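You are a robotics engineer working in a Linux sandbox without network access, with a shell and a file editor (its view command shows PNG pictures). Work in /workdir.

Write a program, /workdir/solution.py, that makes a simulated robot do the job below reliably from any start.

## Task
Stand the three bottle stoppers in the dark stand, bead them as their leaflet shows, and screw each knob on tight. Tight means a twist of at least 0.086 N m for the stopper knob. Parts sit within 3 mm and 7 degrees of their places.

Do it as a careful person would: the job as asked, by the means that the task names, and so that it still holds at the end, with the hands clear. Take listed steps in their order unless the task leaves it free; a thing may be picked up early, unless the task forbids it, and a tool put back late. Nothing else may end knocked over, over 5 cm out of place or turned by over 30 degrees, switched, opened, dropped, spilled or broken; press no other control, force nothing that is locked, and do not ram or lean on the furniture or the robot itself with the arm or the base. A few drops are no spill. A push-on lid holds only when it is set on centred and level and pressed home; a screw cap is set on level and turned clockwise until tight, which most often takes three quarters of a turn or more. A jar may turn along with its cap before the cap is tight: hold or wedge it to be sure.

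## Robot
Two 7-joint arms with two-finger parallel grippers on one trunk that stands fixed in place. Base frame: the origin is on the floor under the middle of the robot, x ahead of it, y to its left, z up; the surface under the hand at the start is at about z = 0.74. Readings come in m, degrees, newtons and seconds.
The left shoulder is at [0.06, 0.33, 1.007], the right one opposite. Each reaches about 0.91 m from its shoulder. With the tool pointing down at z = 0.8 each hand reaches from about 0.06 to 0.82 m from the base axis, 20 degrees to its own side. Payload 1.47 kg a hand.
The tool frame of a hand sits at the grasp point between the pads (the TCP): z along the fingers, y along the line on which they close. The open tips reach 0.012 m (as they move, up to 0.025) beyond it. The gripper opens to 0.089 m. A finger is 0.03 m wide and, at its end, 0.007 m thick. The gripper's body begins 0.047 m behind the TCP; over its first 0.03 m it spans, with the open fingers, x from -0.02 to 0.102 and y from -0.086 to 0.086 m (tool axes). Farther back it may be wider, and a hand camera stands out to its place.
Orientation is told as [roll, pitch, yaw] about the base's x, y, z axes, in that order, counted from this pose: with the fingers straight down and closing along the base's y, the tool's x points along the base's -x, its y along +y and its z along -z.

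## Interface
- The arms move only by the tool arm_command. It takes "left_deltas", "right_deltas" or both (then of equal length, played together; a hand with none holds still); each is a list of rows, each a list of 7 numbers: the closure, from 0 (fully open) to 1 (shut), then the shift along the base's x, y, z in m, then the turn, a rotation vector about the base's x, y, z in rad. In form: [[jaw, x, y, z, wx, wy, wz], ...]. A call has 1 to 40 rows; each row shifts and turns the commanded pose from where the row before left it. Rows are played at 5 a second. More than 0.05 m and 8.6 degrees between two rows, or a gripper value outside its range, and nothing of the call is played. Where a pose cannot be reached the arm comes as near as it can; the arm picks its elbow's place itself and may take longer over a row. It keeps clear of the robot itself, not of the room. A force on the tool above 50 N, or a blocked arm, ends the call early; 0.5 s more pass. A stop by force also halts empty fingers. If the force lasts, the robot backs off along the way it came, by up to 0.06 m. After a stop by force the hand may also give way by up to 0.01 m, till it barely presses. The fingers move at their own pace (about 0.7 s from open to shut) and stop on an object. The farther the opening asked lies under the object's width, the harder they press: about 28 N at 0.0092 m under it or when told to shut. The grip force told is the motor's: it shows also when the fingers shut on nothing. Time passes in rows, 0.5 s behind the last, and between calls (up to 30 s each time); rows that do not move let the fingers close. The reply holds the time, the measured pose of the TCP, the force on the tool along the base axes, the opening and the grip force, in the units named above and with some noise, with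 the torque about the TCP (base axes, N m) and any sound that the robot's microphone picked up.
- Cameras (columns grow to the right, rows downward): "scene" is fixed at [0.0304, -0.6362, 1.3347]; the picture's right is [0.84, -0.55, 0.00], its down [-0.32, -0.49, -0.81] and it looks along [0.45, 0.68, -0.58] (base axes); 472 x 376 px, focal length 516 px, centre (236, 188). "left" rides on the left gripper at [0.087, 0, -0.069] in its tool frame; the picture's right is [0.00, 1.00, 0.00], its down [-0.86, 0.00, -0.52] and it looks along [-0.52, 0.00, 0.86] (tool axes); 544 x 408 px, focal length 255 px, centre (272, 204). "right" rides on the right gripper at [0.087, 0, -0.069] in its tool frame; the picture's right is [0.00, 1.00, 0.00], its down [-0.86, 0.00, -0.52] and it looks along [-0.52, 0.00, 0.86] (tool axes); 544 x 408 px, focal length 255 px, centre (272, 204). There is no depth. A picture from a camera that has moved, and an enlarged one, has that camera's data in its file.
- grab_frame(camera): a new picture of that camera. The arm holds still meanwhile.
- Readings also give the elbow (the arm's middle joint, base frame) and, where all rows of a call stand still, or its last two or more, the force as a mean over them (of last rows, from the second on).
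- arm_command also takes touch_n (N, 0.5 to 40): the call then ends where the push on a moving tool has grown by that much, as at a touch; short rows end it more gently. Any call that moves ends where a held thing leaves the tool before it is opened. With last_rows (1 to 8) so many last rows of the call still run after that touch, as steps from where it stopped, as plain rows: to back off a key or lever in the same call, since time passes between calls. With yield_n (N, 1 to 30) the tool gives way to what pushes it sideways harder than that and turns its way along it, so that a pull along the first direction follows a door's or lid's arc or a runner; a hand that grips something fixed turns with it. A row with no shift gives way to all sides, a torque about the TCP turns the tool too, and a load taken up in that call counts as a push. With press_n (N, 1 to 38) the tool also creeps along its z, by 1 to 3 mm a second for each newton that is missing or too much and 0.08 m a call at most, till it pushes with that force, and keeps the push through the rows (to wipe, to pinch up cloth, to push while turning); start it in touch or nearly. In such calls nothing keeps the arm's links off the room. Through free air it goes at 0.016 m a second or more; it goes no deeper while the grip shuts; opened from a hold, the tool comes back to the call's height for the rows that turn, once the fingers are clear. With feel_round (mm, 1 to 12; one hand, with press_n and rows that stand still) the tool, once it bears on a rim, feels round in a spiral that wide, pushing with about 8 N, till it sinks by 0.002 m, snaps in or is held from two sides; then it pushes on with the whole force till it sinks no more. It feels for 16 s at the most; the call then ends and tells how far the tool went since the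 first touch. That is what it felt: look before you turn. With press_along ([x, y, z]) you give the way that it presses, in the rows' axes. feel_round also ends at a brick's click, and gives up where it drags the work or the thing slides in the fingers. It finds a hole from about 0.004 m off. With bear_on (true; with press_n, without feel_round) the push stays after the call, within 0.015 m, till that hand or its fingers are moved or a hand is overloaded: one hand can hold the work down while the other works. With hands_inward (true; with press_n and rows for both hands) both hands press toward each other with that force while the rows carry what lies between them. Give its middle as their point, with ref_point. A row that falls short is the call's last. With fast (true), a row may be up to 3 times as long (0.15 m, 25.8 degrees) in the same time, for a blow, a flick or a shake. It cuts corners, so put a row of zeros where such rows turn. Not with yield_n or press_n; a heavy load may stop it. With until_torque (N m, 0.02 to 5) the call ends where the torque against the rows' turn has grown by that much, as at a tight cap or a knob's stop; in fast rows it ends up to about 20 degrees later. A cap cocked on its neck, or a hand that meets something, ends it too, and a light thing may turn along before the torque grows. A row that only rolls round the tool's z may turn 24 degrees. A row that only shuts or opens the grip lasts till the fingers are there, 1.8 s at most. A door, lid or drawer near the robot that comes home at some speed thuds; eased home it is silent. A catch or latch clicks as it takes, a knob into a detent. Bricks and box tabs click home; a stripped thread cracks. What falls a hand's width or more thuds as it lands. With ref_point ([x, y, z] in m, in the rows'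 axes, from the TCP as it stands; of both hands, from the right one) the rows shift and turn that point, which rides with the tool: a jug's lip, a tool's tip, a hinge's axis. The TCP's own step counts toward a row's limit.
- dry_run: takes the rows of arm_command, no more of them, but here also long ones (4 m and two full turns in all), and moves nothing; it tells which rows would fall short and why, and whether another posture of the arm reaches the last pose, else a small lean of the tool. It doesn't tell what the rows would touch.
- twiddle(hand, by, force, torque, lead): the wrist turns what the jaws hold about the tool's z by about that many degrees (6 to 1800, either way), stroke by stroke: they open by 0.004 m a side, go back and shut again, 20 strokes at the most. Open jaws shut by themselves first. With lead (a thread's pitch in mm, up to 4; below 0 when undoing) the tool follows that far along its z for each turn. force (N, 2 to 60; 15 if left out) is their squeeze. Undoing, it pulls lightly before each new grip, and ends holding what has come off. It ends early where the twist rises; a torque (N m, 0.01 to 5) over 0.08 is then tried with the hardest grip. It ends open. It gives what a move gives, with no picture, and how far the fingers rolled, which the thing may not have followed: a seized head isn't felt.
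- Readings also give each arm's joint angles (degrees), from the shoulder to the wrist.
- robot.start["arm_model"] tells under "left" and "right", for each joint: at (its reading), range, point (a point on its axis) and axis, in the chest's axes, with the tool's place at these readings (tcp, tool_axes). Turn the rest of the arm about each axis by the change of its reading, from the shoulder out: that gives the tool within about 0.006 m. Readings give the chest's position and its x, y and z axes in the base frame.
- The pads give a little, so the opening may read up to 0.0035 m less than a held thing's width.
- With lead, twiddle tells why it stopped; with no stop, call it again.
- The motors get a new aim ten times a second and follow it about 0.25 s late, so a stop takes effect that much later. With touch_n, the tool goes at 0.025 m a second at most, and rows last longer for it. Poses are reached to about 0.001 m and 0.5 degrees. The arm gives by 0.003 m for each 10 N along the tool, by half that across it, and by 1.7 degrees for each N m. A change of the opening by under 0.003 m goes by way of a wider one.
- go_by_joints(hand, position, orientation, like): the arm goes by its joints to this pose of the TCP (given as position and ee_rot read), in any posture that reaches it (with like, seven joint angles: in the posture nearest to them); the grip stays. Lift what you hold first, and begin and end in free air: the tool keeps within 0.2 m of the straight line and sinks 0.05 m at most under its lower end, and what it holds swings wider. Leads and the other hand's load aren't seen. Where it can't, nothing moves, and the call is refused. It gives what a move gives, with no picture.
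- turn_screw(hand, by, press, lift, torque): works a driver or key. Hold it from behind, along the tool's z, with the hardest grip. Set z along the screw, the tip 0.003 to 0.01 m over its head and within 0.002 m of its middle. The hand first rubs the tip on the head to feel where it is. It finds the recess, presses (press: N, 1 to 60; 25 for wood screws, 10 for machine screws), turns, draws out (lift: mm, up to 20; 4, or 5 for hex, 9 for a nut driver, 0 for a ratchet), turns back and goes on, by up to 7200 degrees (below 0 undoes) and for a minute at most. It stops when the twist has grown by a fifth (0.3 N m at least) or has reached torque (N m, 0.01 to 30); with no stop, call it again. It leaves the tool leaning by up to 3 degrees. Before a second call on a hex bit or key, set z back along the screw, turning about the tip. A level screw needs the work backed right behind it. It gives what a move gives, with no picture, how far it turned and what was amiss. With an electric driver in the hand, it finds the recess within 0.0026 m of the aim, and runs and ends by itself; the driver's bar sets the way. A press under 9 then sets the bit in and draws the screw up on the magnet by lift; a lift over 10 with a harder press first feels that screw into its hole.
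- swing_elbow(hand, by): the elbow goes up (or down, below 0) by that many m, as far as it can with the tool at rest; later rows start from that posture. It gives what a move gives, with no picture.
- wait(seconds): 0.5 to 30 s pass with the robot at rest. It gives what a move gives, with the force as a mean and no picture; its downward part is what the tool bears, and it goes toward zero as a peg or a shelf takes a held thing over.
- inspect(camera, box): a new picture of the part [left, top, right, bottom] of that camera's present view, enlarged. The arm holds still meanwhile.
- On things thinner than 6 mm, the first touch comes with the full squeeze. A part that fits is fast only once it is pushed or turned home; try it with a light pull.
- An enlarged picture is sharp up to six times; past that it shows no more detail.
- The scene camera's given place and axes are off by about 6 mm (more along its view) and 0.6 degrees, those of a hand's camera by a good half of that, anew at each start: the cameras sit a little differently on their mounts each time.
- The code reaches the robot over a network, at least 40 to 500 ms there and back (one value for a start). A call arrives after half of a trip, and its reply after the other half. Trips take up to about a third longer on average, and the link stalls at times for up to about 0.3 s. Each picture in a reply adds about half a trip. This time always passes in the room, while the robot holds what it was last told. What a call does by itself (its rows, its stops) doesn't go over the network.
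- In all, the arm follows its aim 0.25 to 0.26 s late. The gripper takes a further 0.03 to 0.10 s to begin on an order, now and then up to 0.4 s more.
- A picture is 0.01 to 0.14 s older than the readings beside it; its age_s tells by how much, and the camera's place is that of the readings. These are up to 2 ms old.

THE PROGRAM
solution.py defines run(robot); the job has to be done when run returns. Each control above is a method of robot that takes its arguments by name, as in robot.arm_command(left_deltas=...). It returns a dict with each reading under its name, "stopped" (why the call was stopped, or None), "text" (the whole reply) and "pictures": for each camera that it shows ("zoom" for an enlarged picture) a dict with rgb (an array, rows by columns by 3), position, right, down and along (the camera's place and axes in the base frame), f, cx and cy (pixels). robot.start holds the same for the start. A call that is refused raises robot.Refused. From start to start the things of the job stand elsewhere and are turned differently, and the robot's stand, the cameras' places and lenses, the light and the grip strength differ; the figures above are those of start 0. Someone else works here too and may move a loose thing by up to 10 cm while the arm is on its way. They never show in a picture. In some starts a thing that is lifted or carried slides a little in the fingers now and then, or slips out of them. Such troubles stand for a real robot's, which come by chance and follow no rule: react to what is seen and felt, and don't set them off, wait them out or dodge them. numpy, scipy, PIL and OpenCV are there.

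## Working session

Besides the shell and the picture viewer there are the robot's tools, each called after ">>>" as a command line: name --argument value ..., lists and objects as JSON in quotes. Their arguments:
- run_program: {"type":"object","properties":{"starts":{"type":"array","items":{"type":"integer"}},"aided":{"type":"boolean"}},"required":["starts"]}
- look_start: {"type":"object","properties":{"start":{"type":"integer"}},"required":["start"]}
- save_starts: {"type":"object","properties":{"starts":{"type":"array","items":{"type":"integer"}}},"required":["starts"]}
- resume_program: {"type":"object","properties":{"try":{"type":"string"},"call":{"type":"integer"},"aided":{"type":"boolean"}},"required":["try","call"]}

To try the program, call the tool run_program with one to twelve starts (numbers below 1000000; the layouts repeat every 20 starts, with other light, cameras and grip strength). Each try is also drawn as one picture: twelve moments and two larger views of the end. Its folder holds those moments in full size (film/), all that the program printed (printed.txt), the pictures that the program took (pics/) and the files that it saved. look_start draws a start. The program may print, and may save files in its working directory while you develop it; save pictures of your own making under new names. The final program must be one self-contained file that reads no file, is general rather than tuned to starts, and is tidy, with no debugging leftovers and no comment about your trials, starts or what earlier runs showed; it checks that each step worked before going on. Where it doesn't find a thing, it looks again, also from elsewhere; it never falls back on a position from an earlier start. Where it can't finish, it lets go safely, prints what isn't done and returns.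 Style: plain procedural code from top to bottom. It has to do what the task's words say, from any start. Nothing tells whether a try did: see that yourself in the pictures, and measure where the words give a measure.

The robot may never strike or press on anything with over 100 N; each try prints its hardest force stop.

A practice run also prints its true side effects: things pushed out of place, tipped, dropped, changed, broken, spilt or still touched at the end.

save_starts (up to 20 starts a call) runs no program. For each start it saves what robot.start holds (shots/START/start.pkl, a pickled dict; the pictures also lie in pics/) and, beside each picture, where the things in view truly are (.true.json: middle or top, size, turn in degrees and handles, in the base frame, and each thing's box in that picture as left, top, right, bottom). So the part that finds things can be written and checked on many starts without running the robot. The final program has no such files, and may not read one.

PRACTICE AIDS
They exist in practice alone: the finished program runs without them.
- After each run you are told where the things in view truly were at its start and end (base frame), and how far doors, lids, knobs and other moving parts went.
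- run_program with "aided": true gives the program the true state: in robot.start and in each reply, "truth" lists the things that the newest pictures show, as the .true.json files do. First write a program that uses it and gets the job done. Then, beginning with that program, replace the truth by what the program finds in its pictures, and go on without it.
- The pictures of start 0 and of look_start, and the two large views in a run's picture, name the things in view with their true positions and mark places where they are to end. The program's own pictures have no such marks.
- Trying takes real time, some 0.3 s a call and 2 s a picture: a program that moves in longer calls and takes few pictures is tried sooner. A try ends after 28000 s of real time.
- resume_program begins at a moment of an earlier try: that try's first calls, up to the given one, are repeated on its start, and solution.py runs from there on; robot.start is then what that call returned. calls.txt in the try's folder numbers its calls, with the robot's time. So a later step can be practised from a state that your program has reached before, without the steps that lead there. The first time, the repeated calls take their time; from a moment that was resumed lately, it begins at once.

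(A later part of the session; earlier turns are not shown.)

```bash
cd /workdir && ls runs | tail -15 && wc -l src/*.py && cat src/70_job.py
```

```text
025_start143
025_start146
025_start157
025_start160
026_start157
027_start163
027_start164
027_start165
027_start167
027_start169
027_start170
027_start173
027_start174
027_start177
027_start178
   39 src/00_head.py
   88 src/05_things.py
  165 src/10_motion.py
  172 src/20_pictures.py
  174 src/30_survey.py
  162 src/40_room.py
  123 src/50_locate.py
  139 src/60_pick.py
  337 src/70_job.py
 1399 total


# ---------------------------------------------------------------- the steps of the job

def draw_stopper(stopper):
    """Draw a stopper out of the holder by its rod, and return the hand that has it."""
    spot, point = 0.031 * UP, 0.015 * UP
    yaws, pitches = combinations(range(0, 360, 10), (0, 10, 20))
    frames = axes(yaws, pitches)
    costs = {hand: 0.2 * pitches + strain(hand, stopper.centre + spot - frames @ point + 0.085 * UP, yaws, pitches) for hand in HANDS}
    hand = min(HANDS, key=lambda hand: costs[hand].min() + 2 * W.arm[hand].parked + W.failures * W.random.uniform()
               + 10 * max(np.linalg.norm(place - W.shoulder[hand]) for place in (seat(W.stand, stopper.number), stopper.centre)))
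    make_way(hand)
    find_stopper(hand, stopper)
    places = stopper.centre + spot - frames @ point
    set_fingers(hand, 0.02)
    go_to_best(hand, costs[hand] + crowding(clearance(hand_balls(0, 0.02), places, frames), 0.015), places, yaws, pitches, -0.055 * UP)
    grip(hand, stopper, 0.0038, point, spot, 0.055)
    shift(hand, 0.025 * UP, 0.01)
    return hand


def sink_stopper(hand, block):
    """Stand the held stopper in its hole of the stand or the holder."""
    arm, held = W.arm[hand], W.arm[hand].held
    stopper = held.thing
    home = seat(block, stopper.number)
    yaws = np.arange(0, 360, 10)
    frames = axes(yaws, arm.pitch)
    places = home - frames @ held.centre
    go_to_best(hand, crowding(clearance(hand_balls(0, 0.02), places, frames), 0.015), places, yaws, arm.pitch, -0.075 * UP)
    picture = snap_at(hand, home + 0.02 * UP, 0.045)
    mouth = locate("hole", HOLE, picture, home * [1, 1, 0] + (block.top - 0.0008) * UP, UP, [0.007, 0.007, 0])
    refit_held(hand, picture, CONE_AND_HEAD, [0.0005, 0.001, 0.005])
    settle(hand, mouth + 0.009 * UP, held.centre - 0.059 * held.axis)
    shift(hand, -0.045 * UP, 0.005, touch_n=5) or shift(hand, -0.014 * UP, 0.0015, touch_n=4)
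    place, frame = tool(hand)
    if (place + frame @ held.centre)[2] > HEAD_TOP + 0.012:
        shift(hand, 0.06 * UP, 0.01)
        raise Trouble("it does not go into the hole")
    stopper.centre, stopper.placed = mouth * [1, 1, 0] + HEAD_TOP * UP, block is W.stand
    W.things.append(stopper)
    let_go(hand, 0.055)


def stand_stopper(stopper):
    """Move a stopper from the holder to the stand, and see that it stands there."""
    hand = carrier(stopper) or min(HANDS, key=lambda hand: np.linalg.norm(stopper.centre - W.shoulder[hand]))
    if not stopper.placed:
        hand = carrier(stopper) or draw_stopper(stopper)
        sink_stopper(hand, W.stand)
    find_stopper(hand, stopper)


def refit_held(hand, picture, shape, slack):
    """See whether the held thing has swung between the pads, or shifted within slack: along them, across them and down."""
    held = W.arm[hand].held
    place, frame = tool(hand)
    seen = fit(shape, [picture], place + frame @ held.centre, [frame @ held.axis], slack, [0, 2, 0], axes(W.arm[hand].yaw))
    if seen.score > SURE[held.thing.kind] / 2:
        held.centre, held.axis = (seen.centre - place) @ frame, seen.axis @ frame


def over_rod(hand, stopper, wish=None):
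    """Bring the held part above a stopper's rod."""
    arm, held = W.arm[hand], W.arm[hand].held
    map_room(stopper)
    yaws = np.arange(0, 360, 10)
    frames = axes(yaws, arm.pitch)
    places = plumb(stopper, release_height(held.thing.kind, stopper)) - frames @ held.centre
    cost = crowding(clearance(hand_balls(held.width, held.width + 0.01), places, frames), 0.015)
    cost += 3 * np.abs(heading(yaws) @ heading(W.stand.yaw)) ** 8
    if wish is not None:
        cost += 0.1 * np.abs(wrist_yaw(hand, places, yaws) - wish)
    hover = ROD_TIP + 0.018 + SHAPE[held.thing.kind].height / 2
    go_to_best(hand, cost, places, yaws, arm.pitch, (release_height(held.thing.kind, stopper) - hover) * UP)


def release_height(kind, stopper):
    """The height of a part's middle when the hand has led it down the rod."""
    return max(stack_top(stopper) + SHAPE[kind].height / 2 + 0.002, ROD_TIP - 0.028)


def find_tip(hand, stopper, depth):
    """Lower the held part until the rod's tip is this deep in its hole, trying in a spiral about where it seems to be."""
    arm, held = W.arm[hand], W.arm[hand].held
    shape = SHAPE[held.thing.kind]
    for misses in range(16):
        picture = snap_at(hand, [arm.place + arm.axes @ held.centre, plumb(stopper, stack_top(stopper))], 0.021)
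        refit_held(hand, picture, shape, [0.004, 0.001, 0])
        stopper.centre = locate("stopper", upper_end(stopper), picture, stopper.centre, UP, [0.008, 0.008, 0])
        mouth = held.centre - shape.height / 2 * held.axis
        nudge = 0.0005 * np.sqrt(max(misses - 1, 0)) * heading(arm.yaw + 137.5 * (misses - 1))
        settle(hand, plumb(stopper, ROD_TIP + 0.007) + nudge, mouth)
        if shift(hand, -0.014 * UP, 0.001, touch_n=3):
            press_down(hand, 5)
        place, frame = tool(hand)
        sunk = ROD_TIP - (place + frame @ mouth)[2]
        if sunk > depth:
            return

        # One picture cannot tell how far the part has slid down in the fingers; its touch on the tip does.
        held.centre = held.centre + min(sunk, 0) * UP @ frame
        shift(hand, (0.018 + max(sunk, 0)) * UP, 0.01)
    raise Trouble("it does not go onto the rod")


def check_on_rod(hand, kind, stopper, height):
    """Make sure by a look that a part is on the stopper, with its middle at this height."""
    centre = plumb(stopper, height)
    locate(kind, SHAPE[kind], look(hand, centre, 0.03, 45), centre, UP, [0.002, 0.002, 0])


def thread_bead(stopper, kind):
    """Put the next bead on a stopper."""
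    hand = fetch(kind, stopper)
    held = W.arm[hand].held
    over_rod(hand, stopper)
    find_tip(hand, stopper, 0.005)
    place, frame = tool(hand)
    shift(hand, min(release_height(kind, stopper) - (place + frame @ held.centre)[2], 0) * UP, 0.004, touch_n=4)
    let_go(hand, CRUISE - tool(hand)[0][2])
    check_on_rod(hand, kind, stopper, stack_top(stopper) + SHAPE[kind].height / 2)
    stopper.beads.append(kind)


def head_holds(hand, stopper):
    """Poses in which a hand grips a stopper's head, below the beads and from its own side, and their costs."""
    map_room(stopper)
    sides, pitches = combinations(range(-20, 151, 5), (-55, -60, -65))
    yaws = -SIDE[hand] * sides
    frames = axes(yaws, pitches)

    # The lowest corners of the fingers rest on the stand, and their sloping ends reach a little past
    # the middle of the head. Flatter fingers do that without meeting a bead that is wider than the head.
    wide_bead = max(SHAPE[kind].radius for kind in PATTERNS[stopper.number]) > SHAPE["stopper"].radius
    short = 0.0104 / np.tan(np.radians(-pitches)) - (0.0017 if wide_bead else 0.0035)
    places = plumb(stopper, STAND.top + 0.0012) - heading(yaws) * short[:, None] - frames @ [PAD, 0, TIP_REACH]
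    balls = hand_balls(0.024, 0.04)
    clear = np.minimum(clearance(balls, places, frames), clearance(balls, places - 0.04 * frames[..., 2], frames))
    cost = crowding(clear, 0.012) + 0.04 * np.abs(sides - 80) + (0.7 * (pitches + 65) if wide_bead else -0.2 * (pitches + 55))
    return cost, places, yaws, pitches


def serving_cost(hand, kind, stopper):
    """The cost of putting a part on a stopper with this hand; for a knob, the other hand must hold the stopper."""
    cost = strain(hand, plumb(stopper, CRUISE), wrist_middle(hand, stopper.centre), 0)
    if kind == "knob":
        holds, *poses = head_holds(OTHER[hand], stopper)
        cost = cost + (holds + strain(OTHER[hand], *poses)).min()
    return float(cost)


def hold_head(hand, stopper):
    """Grip a stopper by its head, so that it cannot turn."""
    arm = W.arm[hand]
    set_fingers(hand, 0.04)
    find_stopper(hand, stopper)
    cost, places, yaws, pitches = head_holds(hand, stopper)
    best = go_to_best(hand, cost, places, yaws, pitches, 0.04 * axes(yaws, pitches)[..., 2])
    target, along = places[best] + 0.003 * UP, arm.axes[:, 2]
    settle(hand, target - 0.04 * along, np.zeros(3))
    shift(hand, 0.04 * along, 0.005, touch_n=3)
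    settle(hand, target, np.zeros(3), touch_n=3)
    shift(hand, -0.007 * UP, 0.0007, touch_n=1.5)
    for _ in range(4):
        set_fingers(hand, 0)
        spare = opening(hand) - 2 * SHAPE["stopper"].radius
        if -0.0018 < spare < 0.0007:
            return
        set_fingers(hand, 0.04)
        shift(hand, -np.sign(spare) * 0.0018 * heading(arm.yaw))
    raise Trouble("the other hand does not get hold of the head")


def stroke(hand, stopper):
    """The yaws at which a clockwise stroke of the wrist over this stopper begins and ends."""
    return wrist_middle(hand, stopper.centre) + np.array([135, -135])


def roll(hand, to_yaw, step, **options):
    """Turn the hand about its own axis. Returns why it was stopped, or None."""
    arm = W.arm[hand]
    count = max(1, int(np.ceil(abs(to_yaw - arm.yaw) / step)))
    turn = -arm.axes[:, 2] * np.radians(to_yaw - arm.yaw) / count
    return play(hand, [[arm.jaw, 0, 0, 0, *turn.tolist()]] * count, **options)


def start_thread(hand, stopper):
    """Set the held knob on the rod's tip and turn it, and try by a light pull that the thread holds it."""
    arm, held = W.arm[hand], W.arm[hand].held
    first, last = stroke(hand, stopper)
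    over_rod(hand, stopper, first)
    find_tip(hand, stopper, 0.0023)
    middle = arm.place + arm.axes @ held.centre
    poses = [(middle - axes(yaw) @ held.centre, yaw, 0) for yaw in np.linspace(arm.yaw, last, 36)[1:]]
    play(hand, rows_to(hand, poses, 0.04, 8.4)[::2], until_torque=0.1)
    if not shift(hand, 0.004 * UP, 0.0007, touch_n=3):
        raise Trouble("the thread did not catch")
    stopper.capped = True
    let_go(hand, 0.03)


def find_knob(hand, stopper):
    """Look from two sides at the knob on a stopper, and return its middle."""
    place = plumb(stopper, KNOB_SEATED + 0.002)
    pictures = [look(hand, place, 0.028, 30, yaw) for yaw in sorted(stroke(hand, stopper), key=lambda yaw: abs(yaw - W.arm[hand].yaw))]
    seen = fit(SHAPE["knob"], pictures, place, [UP], 0.004)
    if seen.score < SURE["knob"] / 2:
        raise Trouble("the knob is not on the rod")
    return seen.centre


def turn_knob(hand, stopper, place, slowly):
    """Grip the knob, turn it by one stroke and let go. Returns whether the twist ended the stroke."""
    arm, width = W.arm[hand], 2 * SHAPE["knob"].radius
    first, last = stroke(hand, stopper)
    if arm.yaw < last + 90:
        roll(hand, first, 23)
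    go(hand, (arm.place, arm.yaw, 0))
    settle(hand, place, np.zeros(3))
    set_fingers(hand, 0)
    if abs(opening(hand) - width) > 0.003:
        raise Trouble("the fingers miss the knob")
    stopped = roll(hand, arm.yaw - 88, 4, until_torque=TIGHT) if slowly else roll(hand, last, 23, until_torque=TIGHT / 2)
    set_fingers(hand, width + 0.009)
    if abs(opening(OTHER[hand]) - 2 * SHAPE["stopper"].radius) > 0.003:
        raise Trouble("the other hand has lost the head")
    return "torque" in (stopped or "")


def tighten(hand, stopper):
    """Turn the knob briskly while it runs free, then slowly until it has stood the full twist twice running."""
    set_fingers(hand, 2 * SHAPE["knob"].radius + 0.009)
    place = find_knob(hand, stopper) * [1, 1, 0] + (KNOB_SEATED - 0.0045 + TIP_REACH) * UP
    go(hand, (place + 0.03 * UP, stroke(hand, stopper)[0], 0))
    settle(hand, place + 0.03 * UP, np.zeros(3))
    if shift(hand, -0.028 * UP, 0.005, touch_n=4):
        raise Trouble("the fingers do not pass the knob")
    strokes = []
    for _ in range(18):
        slowly = any(resisted for _, resisted in strokes[-2:])
        strokes.append((slowly, turn_knob(hand, stopper, place, slowly)))
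        if strokes[-2:] == [(True, True)] * 2:
            shift(hand, 0.03 * UP, 0.01)
            return
    raise Trouble("the knob does not get tight")


def screw_knob(stopper):
    """Screw a knob onto a stopper with one hand while the other holds the stopper."""
    hand = min(HANDS, key=lambda hand: serving_cost(hand, "knob", stopper)) if stopper.capped else fetch("knob", stopper)
    park(hand)
    hold_head(OTHER[hand], stopper)
    if not stopper.capped:
        start_thread(hand, stopper)
    tighten(hand, stopper)
    if find_knob(hand, stopper)[2] > KNOB_SEATED + 0.002:
        raise Trouble("the knob has not come down onto the beads")
    withdraw()


def prepare():
    """Find everything and calibrate both hand cameras."""
    pictures = overviews()
    for hand in HANDS:
        measure_cast(hand, [picture for picture in pictures if picture.hand == hand])
    survey(pictures)
    for hand in HANDS:
        calibrate(hand, pictures)
    survey(pictures)


def withdraw():
    """Park both hands, last one that holds a stopper's head. They keep what they carry and let go of all else."""
    for hand in sorted(HANDS, key=lambda hand: -W.arm[hand].pitch):
        arm = W.arm[hand]
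        if arm.pitch < -50:
            set_fingers(hand, 0.04)
            shift(hand, 0.004 * UP - 0.045 * arm.axes[:, 2], 0.01)
        elif arm.jaw == 1 and not arm.held:
            set_fingers(hand, opening(hand) + 0.01)
        park(hand)


def put_down(kinds):
    """Put down what the hands carry, if it is of these kinds: a stopper in the holder, a part on the mat."""
    for hand, arm in W.arm.items():
        if arm.held and arm.held.thing.kind in kinds:
            if arm.held.thing.kind == "stopper":
                sink_stopper(hand, W.holder)
            else:
                set_down(hand, arm.held.pitch)
            park(hand)


def attempt(name, step, *arguments):
    """Do a step; after a failure, look at everything anew and try again. Returns whether it is done."""
    for W.failures in range(5):
        try:
            if W.failures:
                withdraw()
                survey(overviews())
                put_down(PARTS)
            step(*arguments)
            return True
        except (Trouble, W.robot.Refused) as trouble:
            print(f"{name}: {trouble}")
    return False


def finish():
    withdraw()
    put_down(SHAPE)


def run(robot):
    W.robot, W.now, W.random = robot, dict(robot.start), np.random.default_rng(0)
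    W.shoulder = {hand: np.add(robot.start["arm_model"][hand]["point"][0], robot.start["chest position"]) for hand in HANDS}
    W.arm = {hand: Record(jaw=0, yaw=wrist_middle(hand, tool(hand)[0]), held=None, parked=False) for hand in HANDS}
    W.view = {hand: Record(size=np.array(shot["rgb"].shape[1::-1]), f=shot["f"]) for hand, shot in robot.start["pictures"].items()}
    W.mount, W.cast = {hand: np.zeros(6) for hand in HANDS}, {hand: np.zeros(2) for hand in HANDS}
    W.stand, W.holder = Record(**vars(STAND), yaw=90), Record(**vars(HOLDER), yaw=90)
    W.stoppers = [Record(kind="stopper", number=number, axis=UP, beads=[], placed=False, capped=False) for number in range(3)]
    steps = [("finding the things", prepare)]
    steps += [(f"standing stopper {stopper.number + 1}", stand_stopper, stopper) for stopper in W.stoppers]
    steps += [(f"{PATTERNS[stopper.number][level]} bead on stopper {stopper.number + 1}", thread_bead, stopper, PATTERNS[stopper.number][level])
              for level in range(4) for stopper in W.stoppers if level < len(PATTERNS[stopper.number])]
    steps += [(f"knob on stopper {stopper.number + 1}", screw_knob, stopper) for stopper in W.stoppers]
    for hand in reversed(HANDS):
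        command(hand, *tool(hand))
        take_rest_posture(hand)
    for done, step in enumerate(steps):
        if not attempt(*step):
            print("Not done:", ", ".join(name for name, *_ in steps[done:]))
            attempt("letting go", finish)
            return
```

```bash
cd /workdir && cat src/00_head.py src/05_things.py src/10_motion.py src/20_pictures.py
```

```text
"""Stand three bottle stoppers in the dark stand, bead them and screw their knobs tight.

Lengths are in metres and angles in degrees, in the robot's base frame unless told otherwise.
"""
import itertools

import cv2
import numpy as np
from scipy import ndimage
from scipy.optimize import least_squares
from scipy.spatial.distance import cdist
from scipy.spatial.transform import Rotation

HANDS = ("right", "left")
SIDE = {"left": 1, "right": -1}
OTHER = {"left": "right", "right": "left"}
UP = np.array([0.0, 0.0, 1.0])
FINGERS_DOWN = np.diag([-1.0, 1.0, -1.0])
FULL_OPENING = 0.089
TIP_REACH = 0.0253          # the finger ends beyond the TCP when they hold a small thing
PAD = 0.015                 # half the width of a finger
CRUISE = 0.92               # a height of the TCP at which the fingers clear the stoppers
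CAMERA_AT = np.array([0.087, 0.0, -0.069])
CAMERA_AXES = np.array([[0.0, 1.0, 0.0], [-0.856, 0.0, -0.517], [-0.517, 0.0, 0.856]]).T


class Record:
    """A bundle of named values."""

    def __init__(self, **values):
        vars(self).update(values)


class Trouble(Exception):
    """A step cannot be done."""


# All that is known while the job runs; run() fills it.
W = Record()


# ---------------------------------------------------------------- the things of the job

TABLE = 0.74
STAND = Record(name="stand", colour="stand", length=0.176, width=0.064, top=TABLE + 0.052, spacing=0.058)
HOLDER = Record(name="holder", colour="wood", length=0.15, width=0.047, top=TABLE + 0.052, spacing=0.052)

BOARD_TOP, PIN_TOP = TABLE + 0.009, TABLE + 0.016
HEAD_TOP, ROD_TIP, KNOB_SEATED = TABLE + 0.066, TABLE + 0.127, TABLE + 0.128      # of a standing stopper
TIGHT = 0.13        # N m; the twist given to a knob, well over the 0.086 that is asked for
LEAFLET_LEAN, LEAFLET_TOP, CLUTTER_TOP = 20, TABLE + 0.32, TABLE + 0.055
PINS = list(itertools.product((-0.0825, -0.0275, 0.0275, 0.0825), (-0.028, 0.028)))
MAP_CORNER, MAP_SIZE = np.array([0.1, -0.48]), (760, 1000)

# Red over green and blue over green, as logarithms.
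COLOUR = {"wood": (0.15, -0.25), "mat": (-0.09, -0.08), "cloth": (-0.09, 0.15), "stand": (0.26, -0.14),
          "white": (0.0, 0.01), "knob": (-0.01, 0.04), "gold": (0.18, -0.62), "glaring gold": (0.0, -0.52),
          "orange": (0.6, -1.0), "red": (1.05, -0.1), "green": (-0.68, -0.5), "blue": (-0.5, 0.67)}


def turned(profile, creases=(), mouths=()):
    """A turned shape from (radius, height) pairs in mm, bottom first.

    Creases are the numbers of the pairs that show as a line; mouths are circles in its end faces.
    """
    profile = np.array(profile) / 1000
    return Record(profile=profile, creases=creases, mouths=np.reshape(mouths, (-1, 2)) / 1000,
                  radius=profile[:, 0].max(), height=np.ptp(profile[:, 1]))


def bead(diameter, height, face):
    """A bead whose side is an arc between two flat faces of this diameter."""
    arc = 2 * np.arctan2(diameter - face, height)
    angles = np.linspace(-arc, arc, 9)
    side = np.c_[diameter / 2 - height / 2 * (1 - np.cos(angles)) / np.sin(arc), height / 2 * np.sin(angles) / np.sin(arc)]
    mouths = [(radius, end * (height / 2 - sunk)) for end in (-1, 1) for radius, sunk in ((3.3, 0), (2.4, 0.9))]
    return turned([(0, -height / 2), *side, (0, height / 2)], (1, 9), mouths)


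# A part's origin is its middle, a stopper's the top of its head.
ROD = [(1.9, 54), (1.91, 60), (0.8, 61), (0, 61)]
SHAPE = {"gold": bead(17.9, 10, 16), "white": bead(16.1, 14, 10.4), "blue": bead(21.9, 20, 7),
         "orange": bead(27.8, 26, 7), "green": bead(23.5, 12, 18.8), "red": bead(18.4, 22, 14),
         "knob": turned([(0, -8), (5.5, -8), (5.5, -5), (8.8, -3.8), (8.8, 4.8), (4.7, 8), (0, 8)],
                        (1, 2, 3, 4, 5), [(2, -8)]),
         "stopper": turned([(0, -14), (12.3, -14), (12.3, -2.4), (1.9, 0), *ROD], (2, 4, 5))}
PARTS = [kind for kind in SHAPE if kind != "stopper"]
CONE_AND_HEAD = turned([(0, -59), (1.5, -59), (8.5, -24), (8.8, -14), (12.3, -14), (12.3, -2.4), (1.9, 0), (0, 0)], (5,))
HOLE = turned([(0, 0), (9.5, 0), (0, 0.01)])

# The score with which a fit of each shape is sure. Half of it is enough where the thing is expected.
SURE = {"gold": 0.45, "white": 0.45, "blue": 0.4, "orange": 0.4, "green": 0.45, "red": 0.4, "knob": 0.2, "stopper": 0.12, "hole": 0.2}

# The beads of the leaflet, from the head of each stopper up; the stoppers from left to right.
PATTERNS = (("gold", "blue", "gold", "white"), ("white", "orange", "white"), ("green", "gold", "red", "gold"))


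def extent(shape, rise):
    """How far a shape reaches from its origin in a direction that has this share along its axis."""
    rise = np.clip(rise, -1, 1)[..., None]
    return (shape.profile[:, 0] * np.sqrt(1 - rise ** 2) + shape.profile[:, 1] * rise).max(-1)


def lean(kind, axis):
    """The angle by which a thing is off upright. A bead is the same either way up."""
    rise = axis[..., 2] if kind in ("knob", "stopper") else np.abs(axis[..., 2])
    return np.degrees(np.arccos(np.clip(rise, -1, 1)))


def stack_top(stopper):
    return HEAD_TOP + sum(SHAPE[kind].height for kind in stopper.beads)


def plumb(thing, height):
    """The place at this height on the plumb line through a thing."""
    return np.array([*thing.centre[:2], height])


def upper_end(stopper):
    """The shape of a stopper from its uppermost bead up."""
    if not stopper.beads:
        return SHAPE["stopper"]
    top, below = (stack_top(stopper) - HEAD_TOP) * 1000, SHAPE[stopper.beads[-1]]
    side = 1000 * (below.profile[:-1] - [0, below.height / 2]) + [0, top]
    if stopper.capped:
        return turned([*side, *(1000 * SHAPE["knob"].profile[1:] + [0, top + 8.5])], (9, 11, 12, 13, 14))
    return turned([*side, (1.9, top), *ROD], (9, 11, 12))


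# ---------------------------------------------------------------- moving the arms

def unit(v):
    return v / max(np.linalg.norm(v), 1e-12)


def heading(angle):
    """The level unit vector at this angle from the base's x."""
    angle = np.radians(angle)
    return np.stack([np.cos(angle), np.sin(angle), 0 * angle], -1)


def bearing(v):
    return np.degrees(np.arctan2(v[..., 1], v[..., 0]))


def wrap(angle):
    return (angle + 180) % 360 - 180


def combinations(*choices):
    """Every way to take one of each of the choices, as one array for each."""
    return np.array(list(itertools.product(*choices)), float).T


def axes(yaw, pitch=0.0):
    """Tool axes. The camera lies opposite heading(yaw); a pitch below 0 points the fingers along it."""
    return Rotation.from_euler("yz", np.stack(np.broadcast_arrays(pitch, yaw), -1), degrees=True).as_matrix() @ FINGERS_DOWN


def apply(frames, vectors):
    return (frames @ np.asarray(vectors)[..., None])[..., 0]


def note(reply):
    W.now.update(reply)
    return reply


def tool(hand):
    """The measured place and axes of a hand."""
    turn = Rotation.from_euler("xyz", W.now[hand + "_ee_rot"], degrees=True).as_matrix()
    return np.array(W.now[hand + "_position"]), turn @ FINGERS_DOWN


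def opening(hand):
    return W.now[hand + "_gripper_width"]


def carrier(thing):
    """The hand that holds a thing, or None."""
    return next((hand for hand, arm in W.arm.items() if arm.held and arm.held.thing is thing), None)


def wrist_middle(hand, place):
    """The yaw at which the wrist is in the middle of its one turn, at this place."""
    return bearing(place - W.shoulder[hand]) + SIDE[hand] * 180


def wrist_yaw(hand, place, yaw):
    """The same yaw, counted within the one turn that the wrist has at this place."""
    middle = wrist_middle(hand, place)
    return middle + wrap(yaw - middle)


def stretch(hand, places, frames):
    """How far the wrist is from the shoulder in these poses."""
    inward = W.shoulder[hand] - places + 0.247 * frames[..., 2]
    along = (inward * frames[..., 2]).sum(-1)
    return np.hypot(along, np.sqrt((inward ** 2).sum(-1) - along ** 2) - 0.076)


def strain(hand, places, yaws, pitches):
    """A cost for poses: none when easy, growing toward the arm's limits and infinite past them."""
    reach = stretch(hand, places, axes(yaws, pitches))
    twist = np.abs(wrap(yaws - wrist_middle(hand, places)))
    cost = 150 * np.maximum(reach - 0.6, 0) + 0.15 * np.maximum(twist - 135, 0)
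    return np.where((reach < 0.635) & (twist < 162), cost, np.inf)


def command(hand, place, frame):
    """Keep a hand's commanded pose."""
    arm = W.arm[hand]
    arm.place, arm.axes = place, frame
    arm.yaw += wrap(bearing(frame[:, 1]) - 90 - arm.yaw)
    arm.pitch = -np.degrees(np.arctan2(frame[:, 2] @ heading(arm.yaw), -frame[2, 2]))


def between(start, end, step, turn):
    """Evenly spaced poses after start and up to end; a pose is (place, yaw, pitch)."""
    shift, swing = np.linalg.norm(end[0] - start[0]), np.hypot(end[1] - start[1], end[2] - start[2])
    count = max(1, int(np.ceil(max(shift / step, swing / turn))))
    return [tuple(a + (b - a) * part / count for a, b in zip(start, end)) for part in range(1, count + 1)]


def path(hand, poses, step, turn):
    """The places, yaws and pitches on the way through poses, with a short rest at each."""
    arm = W.arm[hand]
    way = [(arm.place, arm.yaw, arm.pitch)]
    for pose in poses:
        way += between(way[-1], pose, step, turn) + [pose]
    return [np.array(values) for values in zip(*way[1:])]


def rows_to(hand, poses, step, turn):
    arm = W.arm[hand]
    places, yaws, pitches = path(hand, poses, step, turn)
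    frames = Rotation.from_matrix([arm.axes, *axes(yaws, pitches)])
    turns = (frames[1:] * frames[:-1].inv()).as_rotvec()
    return np.c_[np.full(len(places), arm.jaw), np.diff([arm.place, *places], axis=0), turns].round(7).tolist()


def play(hand, rows, **options):
    """Play rows on one hand. Returns why they were stopped, or None."""
    arm = W.arm[hand]
    for first in range(0, len(rows), 40):
        batch = rows[first:first + 40]
        reply = note(W.robot.arm_command(**{hand + "_deltas": batch}, **options))
        for row in batch:
            command(hand, arm.place + row[1:4], Rotation.from_rotvec(row[4:]).as_matrix() @ arm.axes)
        if reply["stopped"]:
            command(hand, *tool(hand))
        if arm.held and opening(hand) < arm.held.width / 2:
            arm.held = None
            raise Trouble("it slipped out of the fingers")
        if reply["stopped"]:
            return reply["stopped"]
    return None


def go(hand, *poses):
    """Move freely through poses."""
    stopped = play(hand, rows_to(hand, poses, 0.04, 8))
    if stopped:
        raise Trouble(stopped)


def shift(hand, by, step=0.02, **options):
    """Move the tool in a straight line without turning it. Returns why it was stopped, or None."""
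    arm = W.arm[hand]
    return play(hand, rows_to(hand, [(arm.place + by, arm.yaw, arm.pitch)], step, 8), **options)


def settle(hand, target, point, **options):
    """Bring a point of the tool onto a target by small corrections, unless it touches something."""
    for gain in (1, 0.6, 0.4, 0.3):
        place, frame = tool(hand)
        error = target - place - frame @ point
        if np.linalg.norm(error) < 0.0004 or shift(hand, gain * error, **options):
            return


def press_down(hand, force):
    """Press what the hand holds straight down for a moment."""
    play(hand, [[W.arm[hand].jaw, 0, 0, 0, 0, 0, 0]] * 8, press_n=force, press_along=[0, 0, -1])
    command(hand, *tool(hand))


def set_fingers(hand, width):
    """Open the fingers to a width, or shut them with 0, and wait for them."""
    arm = W.arm[hand]
    arm.jaw, arm.held = float(1 - width / FULL_OPENING), None
    play(hand, [[arm.jaw, 0, 0, 0, 0, 0, 0]])


# ---------------------------------------------------------------- pictures

def snap(hand, box):
    """An enlarged picture of a box of the hand camera's view."""
    shot = W.robot.inspect(camera=hand, box=[int(round(edge)) for edge in box])["pictures"]["zoom"]
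    return Record(hand=hand, rgb=np.asarray(shot["rgb"], np.float32), at=np.array(shot["position"]),
                  axes=np.array([shot["right"], shot["down"], shot["along"]]).T, f=shot["f"],
                  middle=np.array([shot["cx"], shot["cy"]]) - 0.5, edges=None, hidden=[])


def snap_at(hand, places, radius):
    """A picture that takes in everything within this radius of one or more places."""
    tcp, frame = tool(hand)
    view = W.view[hand]
    local = (np.atleast_2d(places) - tcp - frame @ CAMERA_AT) @ frame @ CAMERA_AXES
    pixels = view.size / 2 + view.f * local[:, :2] / local[:, 2:]
    margin = view.f * radius * np.linalg.norm(local, axis=1, keepdims=True) / local[:, 2:] ** 2
    low, high = (pixels - margin).min(0), (pixels + margin).max(0)
    half = view.size / 2 * np.clip(((high - low) / view.size).max(), 1 / 6, 1)
    middle = np.clip((low + high) / 2, half, view.size - half)
    return snap(hand, [*(middle - half), *(middle + half)])


def eye(picture):
    """The camera's place and axes, with the measured error of its mount taken out."""
    mount = W.mount[picture.hand]
    return picture.at + picture.axes @ mount[:3], picture.axes @ Rotation.from_rotvec(mount[3:]).as_matrix()


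def project(picture, points):
    at, frame = eye(picture)
    local = (points - at) @ frame
    return picture.middle + picture.f * local[..., :2] / local[..., 2:]


def sample(image, pixels):
    """Image values at a rows x columns x 2 array of pixels."""
    return cv2.remap(image, np.asarray(pixels, np.float32), None, cv2.INTER_LINEAR)


def tones(picture):
    """For each pixel: red over green, blue over green and brightness, as logarithms, without colour cast."""
    red, green, blue = np.log(picture.rgb + 4).transpose(2, 0, 1)
    cast = W.cast[picture.hand][:, None, None] * (picture.rgb[..., 1] < 250)      # overexposed pixels have none
    return np.dstack([red - green - cast[0], blue - green - cast[1], np.log(picture.rgb.mean(2) + 4)]).astype(np.float32)


def measure_cast(hand, pictures):
    """Find a camera's colour cast as the shift that best explains both the wood and the mat."""
    W.cast[hand] = np.zeros(2)
    colours = np.concatenate([tones(picture)[::3, ::3, :2].reshape(-1, 2) for picture in pictures])
    bins = np.arange(-1, 1, 0.005)
    counts = ndimage.gaussian_filter(np.histogram2d(*colours.T, bins=[bins, bins])[0], 3)
    wood, mat = (ndimage.shift(counts, -np.array(COLOUR[name]) / 0.005, order=1) for name in ("wood", "mat"))
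    W.cast[hand] = bins[list(np.unravel_index(np.argmax(wood * mat), counts.shape))]


def likeness(tone, name):
    """How well each pixel has the named colour, from 0 to 1. Its hue counts more than its strength."""
    strength = float(np.hypot(*COLOUR[name]))
    red, blue = (value / strength for value in COLOUR[name])
    along = tone[..., 0] * red + tone[..., 1] * blue - strength
    across = tone[..., 0] * blue - tone[..., 1] * red
    return np.exp(-0.5 * ((along / (0.04 + 0.22 * strength)) ** 2 + (across / (0.04 + 0.1 * strength)) ** 2))


def edges(picture):
    """A coarse and a fine field of the picture's sharp edges: the direction of each, doubled, as a vector."""
    if picture.edges is None:
        image = cv2.GaussianBlur(np.log(picture.rgb + 40), (0, 0), 1.2)
        down, right = np.gradient(image, axis=(0, 1))
        power = (right ** 2 + down ** 2).sum(2)
        sharp = np.clip((np.sqrt(power) / (cv2.GaussianBlur(np.sqrt(power), (0, 0), 2.5) + 1e-6) - 0.9) / 0.3, 0, 1)
        field = np.dstack([(right ** 2 - down ** 2).sum(2), 2 * (right * down).sum(2)])
        field *= (sharp / (ndimage.maximum_filter(power, 5) + 3 * np.median(power) + 2e-5))[..., None]
        picture.edges = [cv2.GaussianBlur(field, (0, 0), blur) for blur in (4.0, 1.4)]
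        picture.light = cv2.GaussianBlur(np.log(picture.rgb.mean(2) + 10), (0, 0), 3)
    return picture.edges


def outline(shape, centre, axis, at):
    """Points on the visible edges of a turned shape, and a near point on the same edge for each."""
    radius, height = shape.profile.T
    above = (at - centre) @ axis
    front = at - centre - above * axis + 1e-7
    away, front = np.linalg.norm(front), unit(front)
    widens, rises = np.diff(radius), np.diff(height) + 1e-9
    reach = np.arccos(np.clip((radius[:-1] + widens / rises * (above - height[:-1])) / away, -1, 1))

    # Edges are straight pieces in (radius, height, angle from the front).
    chain = np.c_[np.repeat(shape.profile, 2, axis=0)[1:-1], np.repeat(reach, 2)]
    pieces = list(zip(chain, chain[1:]))
    pieces += [([*shape.profile[k], 0], [*shape.profile[k], min(reach[k - 1:k + 1])]) for k in shape.creases]
    pieces += [([r, z, 0], [r, z, np.pi]) for r, z in shape.mouths if (above - z) * np.sign(z) > 0]
    first, last = np.array(pieces).transpose(1, 0, 2)
    length = np.linalg.norm((last - first) * np.c_[np.ones((len(first), 2)), first[:, 0]], axis=1)
    length[(first[:, 2] == last[:, 2]) & (np.sin(first[:, 2]) < 1e-6)] = 0
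    spacing = length.sum() / 56
    marks = (np.arange(56) + 0.5) * spacing
    index = np.searchsorted(np.cumsum(length), marks)
    way = (last - first)[index] / length[index, None]
    spots = last[index] - way * (np.cumsum(length)[index] - marks)[:, None]
    pairs = np.array([spots, spots + way * spacing / 10])

    r, z, angle = np.concatenate([pairs, pairs * [1, 1, -1]], axis=1).T
    local = np.stack([r * np.cos(angle), r * np.sin(angle), z], -1)
    ray = local[:, :1] + unit([away, 0, above]) * np.arange(0.001, 0.03, 0.001)[:, None]
    hidden = np.hypot(ray[..., 0], ray[..., 1]) < np.interp(ray[..., 2], height, radius, 0, 0) - 0.0005
    hidden &= np.abs(ray[..., 2] - height[[0, -1]].mean()) < np.ptp(height) / 2 - 0.0003
    points = centre + local[~hidden.any(1)] @ np.array([front, np.cross(axis, front), axis])
    return points[:, 0], points[:, 1]


def moved(points, centre, shifts, turns):
    return points + shifts[:, None] + np.cross(turns[:, None], points - centre)


def scores(shape, pictures, centre, axis, shifts, turns, fine):
    """How much of the shape's edges the pictures show after each of these small shifts and turns."""
    total = 0
    for picture in pictures:
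        at, frame = eye(picture)
        points, near = outline(shape, centre, axis, at)
        pixels = project(picture, points)
        along = 10 * (project(picture, near) - pixels)
        angle, length = 2 * np.arctan2(along[:, 1], along[:, 0]), np.linalg.norm(along, axis=1)
        scale = picture.f / ((centre - at) @ frame[:, 2])

        # Edges that fall on the same line in the picture count only once.
        reach = max(0.0005 * scale, 0.6 * length.max())
        crowd = np.exp(-0.5 * (cdist(pixels, pixels) / reach) ** 2) @ length / (2.5 * reach)
        weight = length / np.maximum(crowd, 1) / (scale * (2 * shape.radius + shape.height) * np.pi / 2)

        field = sample(edges(picture)[fine], project(picture, moved(points, centre, shifts, turns)))
        total = total + (-field[..., 0] * np.cos(angle) - field[..., 1] * np.sin(angle) - 0.04 * (1 + fine)) @ weight

        # A mouth that faces the camera is darker than the face to either side of it.
        facing = unit(at - centre) @ axis
        if abs(facing) > 0.3 and np.any(shape.mouths[:, 1] * facing > 0):
            spots = centre + np.sign(facing) * shape.height / 2 * axis + np.outer([0, -0.0045, 0.0045], unit(np.cross(axis, at - centre)))
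            light = sample(picture.light, project(picture, moved(spots, centre, shifts, turns)))
            total = total + np.clip(0.2 * (light[:, 1:].min(1) - light[:, 0]), -0.1, 0.1)
    return total / len(pictures)


def fit(shape, pictures, centre, ways, slack, tilt=0.0, frame=np.eye(3)):
    """Where a shape is in the pictures, with a score from 0 to 1.

    It is sought within slack of the centre along the frame's axes, with its own axis along one of
    the ways; tilt tells how far it may turn from that about the frame's axes.
    """
    slack, tilt = np.ones(3) * slack, np.radians(np.ones(3) * tilt)
    counts = np.ceil(slack / 0.001).astype(int)
    grid = np.array(list(itertools.product(*[np.arange(-n, n + 1) / max(n, 1) for n in counts]))) * slack @ frame.T
    found = []
    for way in ways:
        score = scores(shape, pictures, centre, way, grid, np.zeros((1, 3)), 0)
        found.append(Record(centre=centre + grid[score.argmax()], axis=np.array(way), score=score.max()))
    found = sorted(found, key=lambda pose: -pose.score)[:5]
    random = np.random.default_rng(0)
    for pose in found:
        for count, scale in enumerate(0.78 ** np.arange(14)):
            steps = scale * random.standard_normal((150, 6)) * np.r_[np.minimum(slack, 0.001), tilt]
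            shifts, turns = steps[:, :3] @ frame.T, steps[:, 3:] @ frame.T
            score = scores(shape, pictures, pose.centre, pose.axis, shifts, turns, int(count > 2))
            best = np.argsort(score)[-6:]
            pose.centre = pose.centre + shifts[best].mean(0)
            pose.axis = Rotation.from_rotvec(turns[best].mean(0)).apply(pose.axis)
            pose.score = score[best].mean()
    return max(found, key=lambda pose: pose.score)
```

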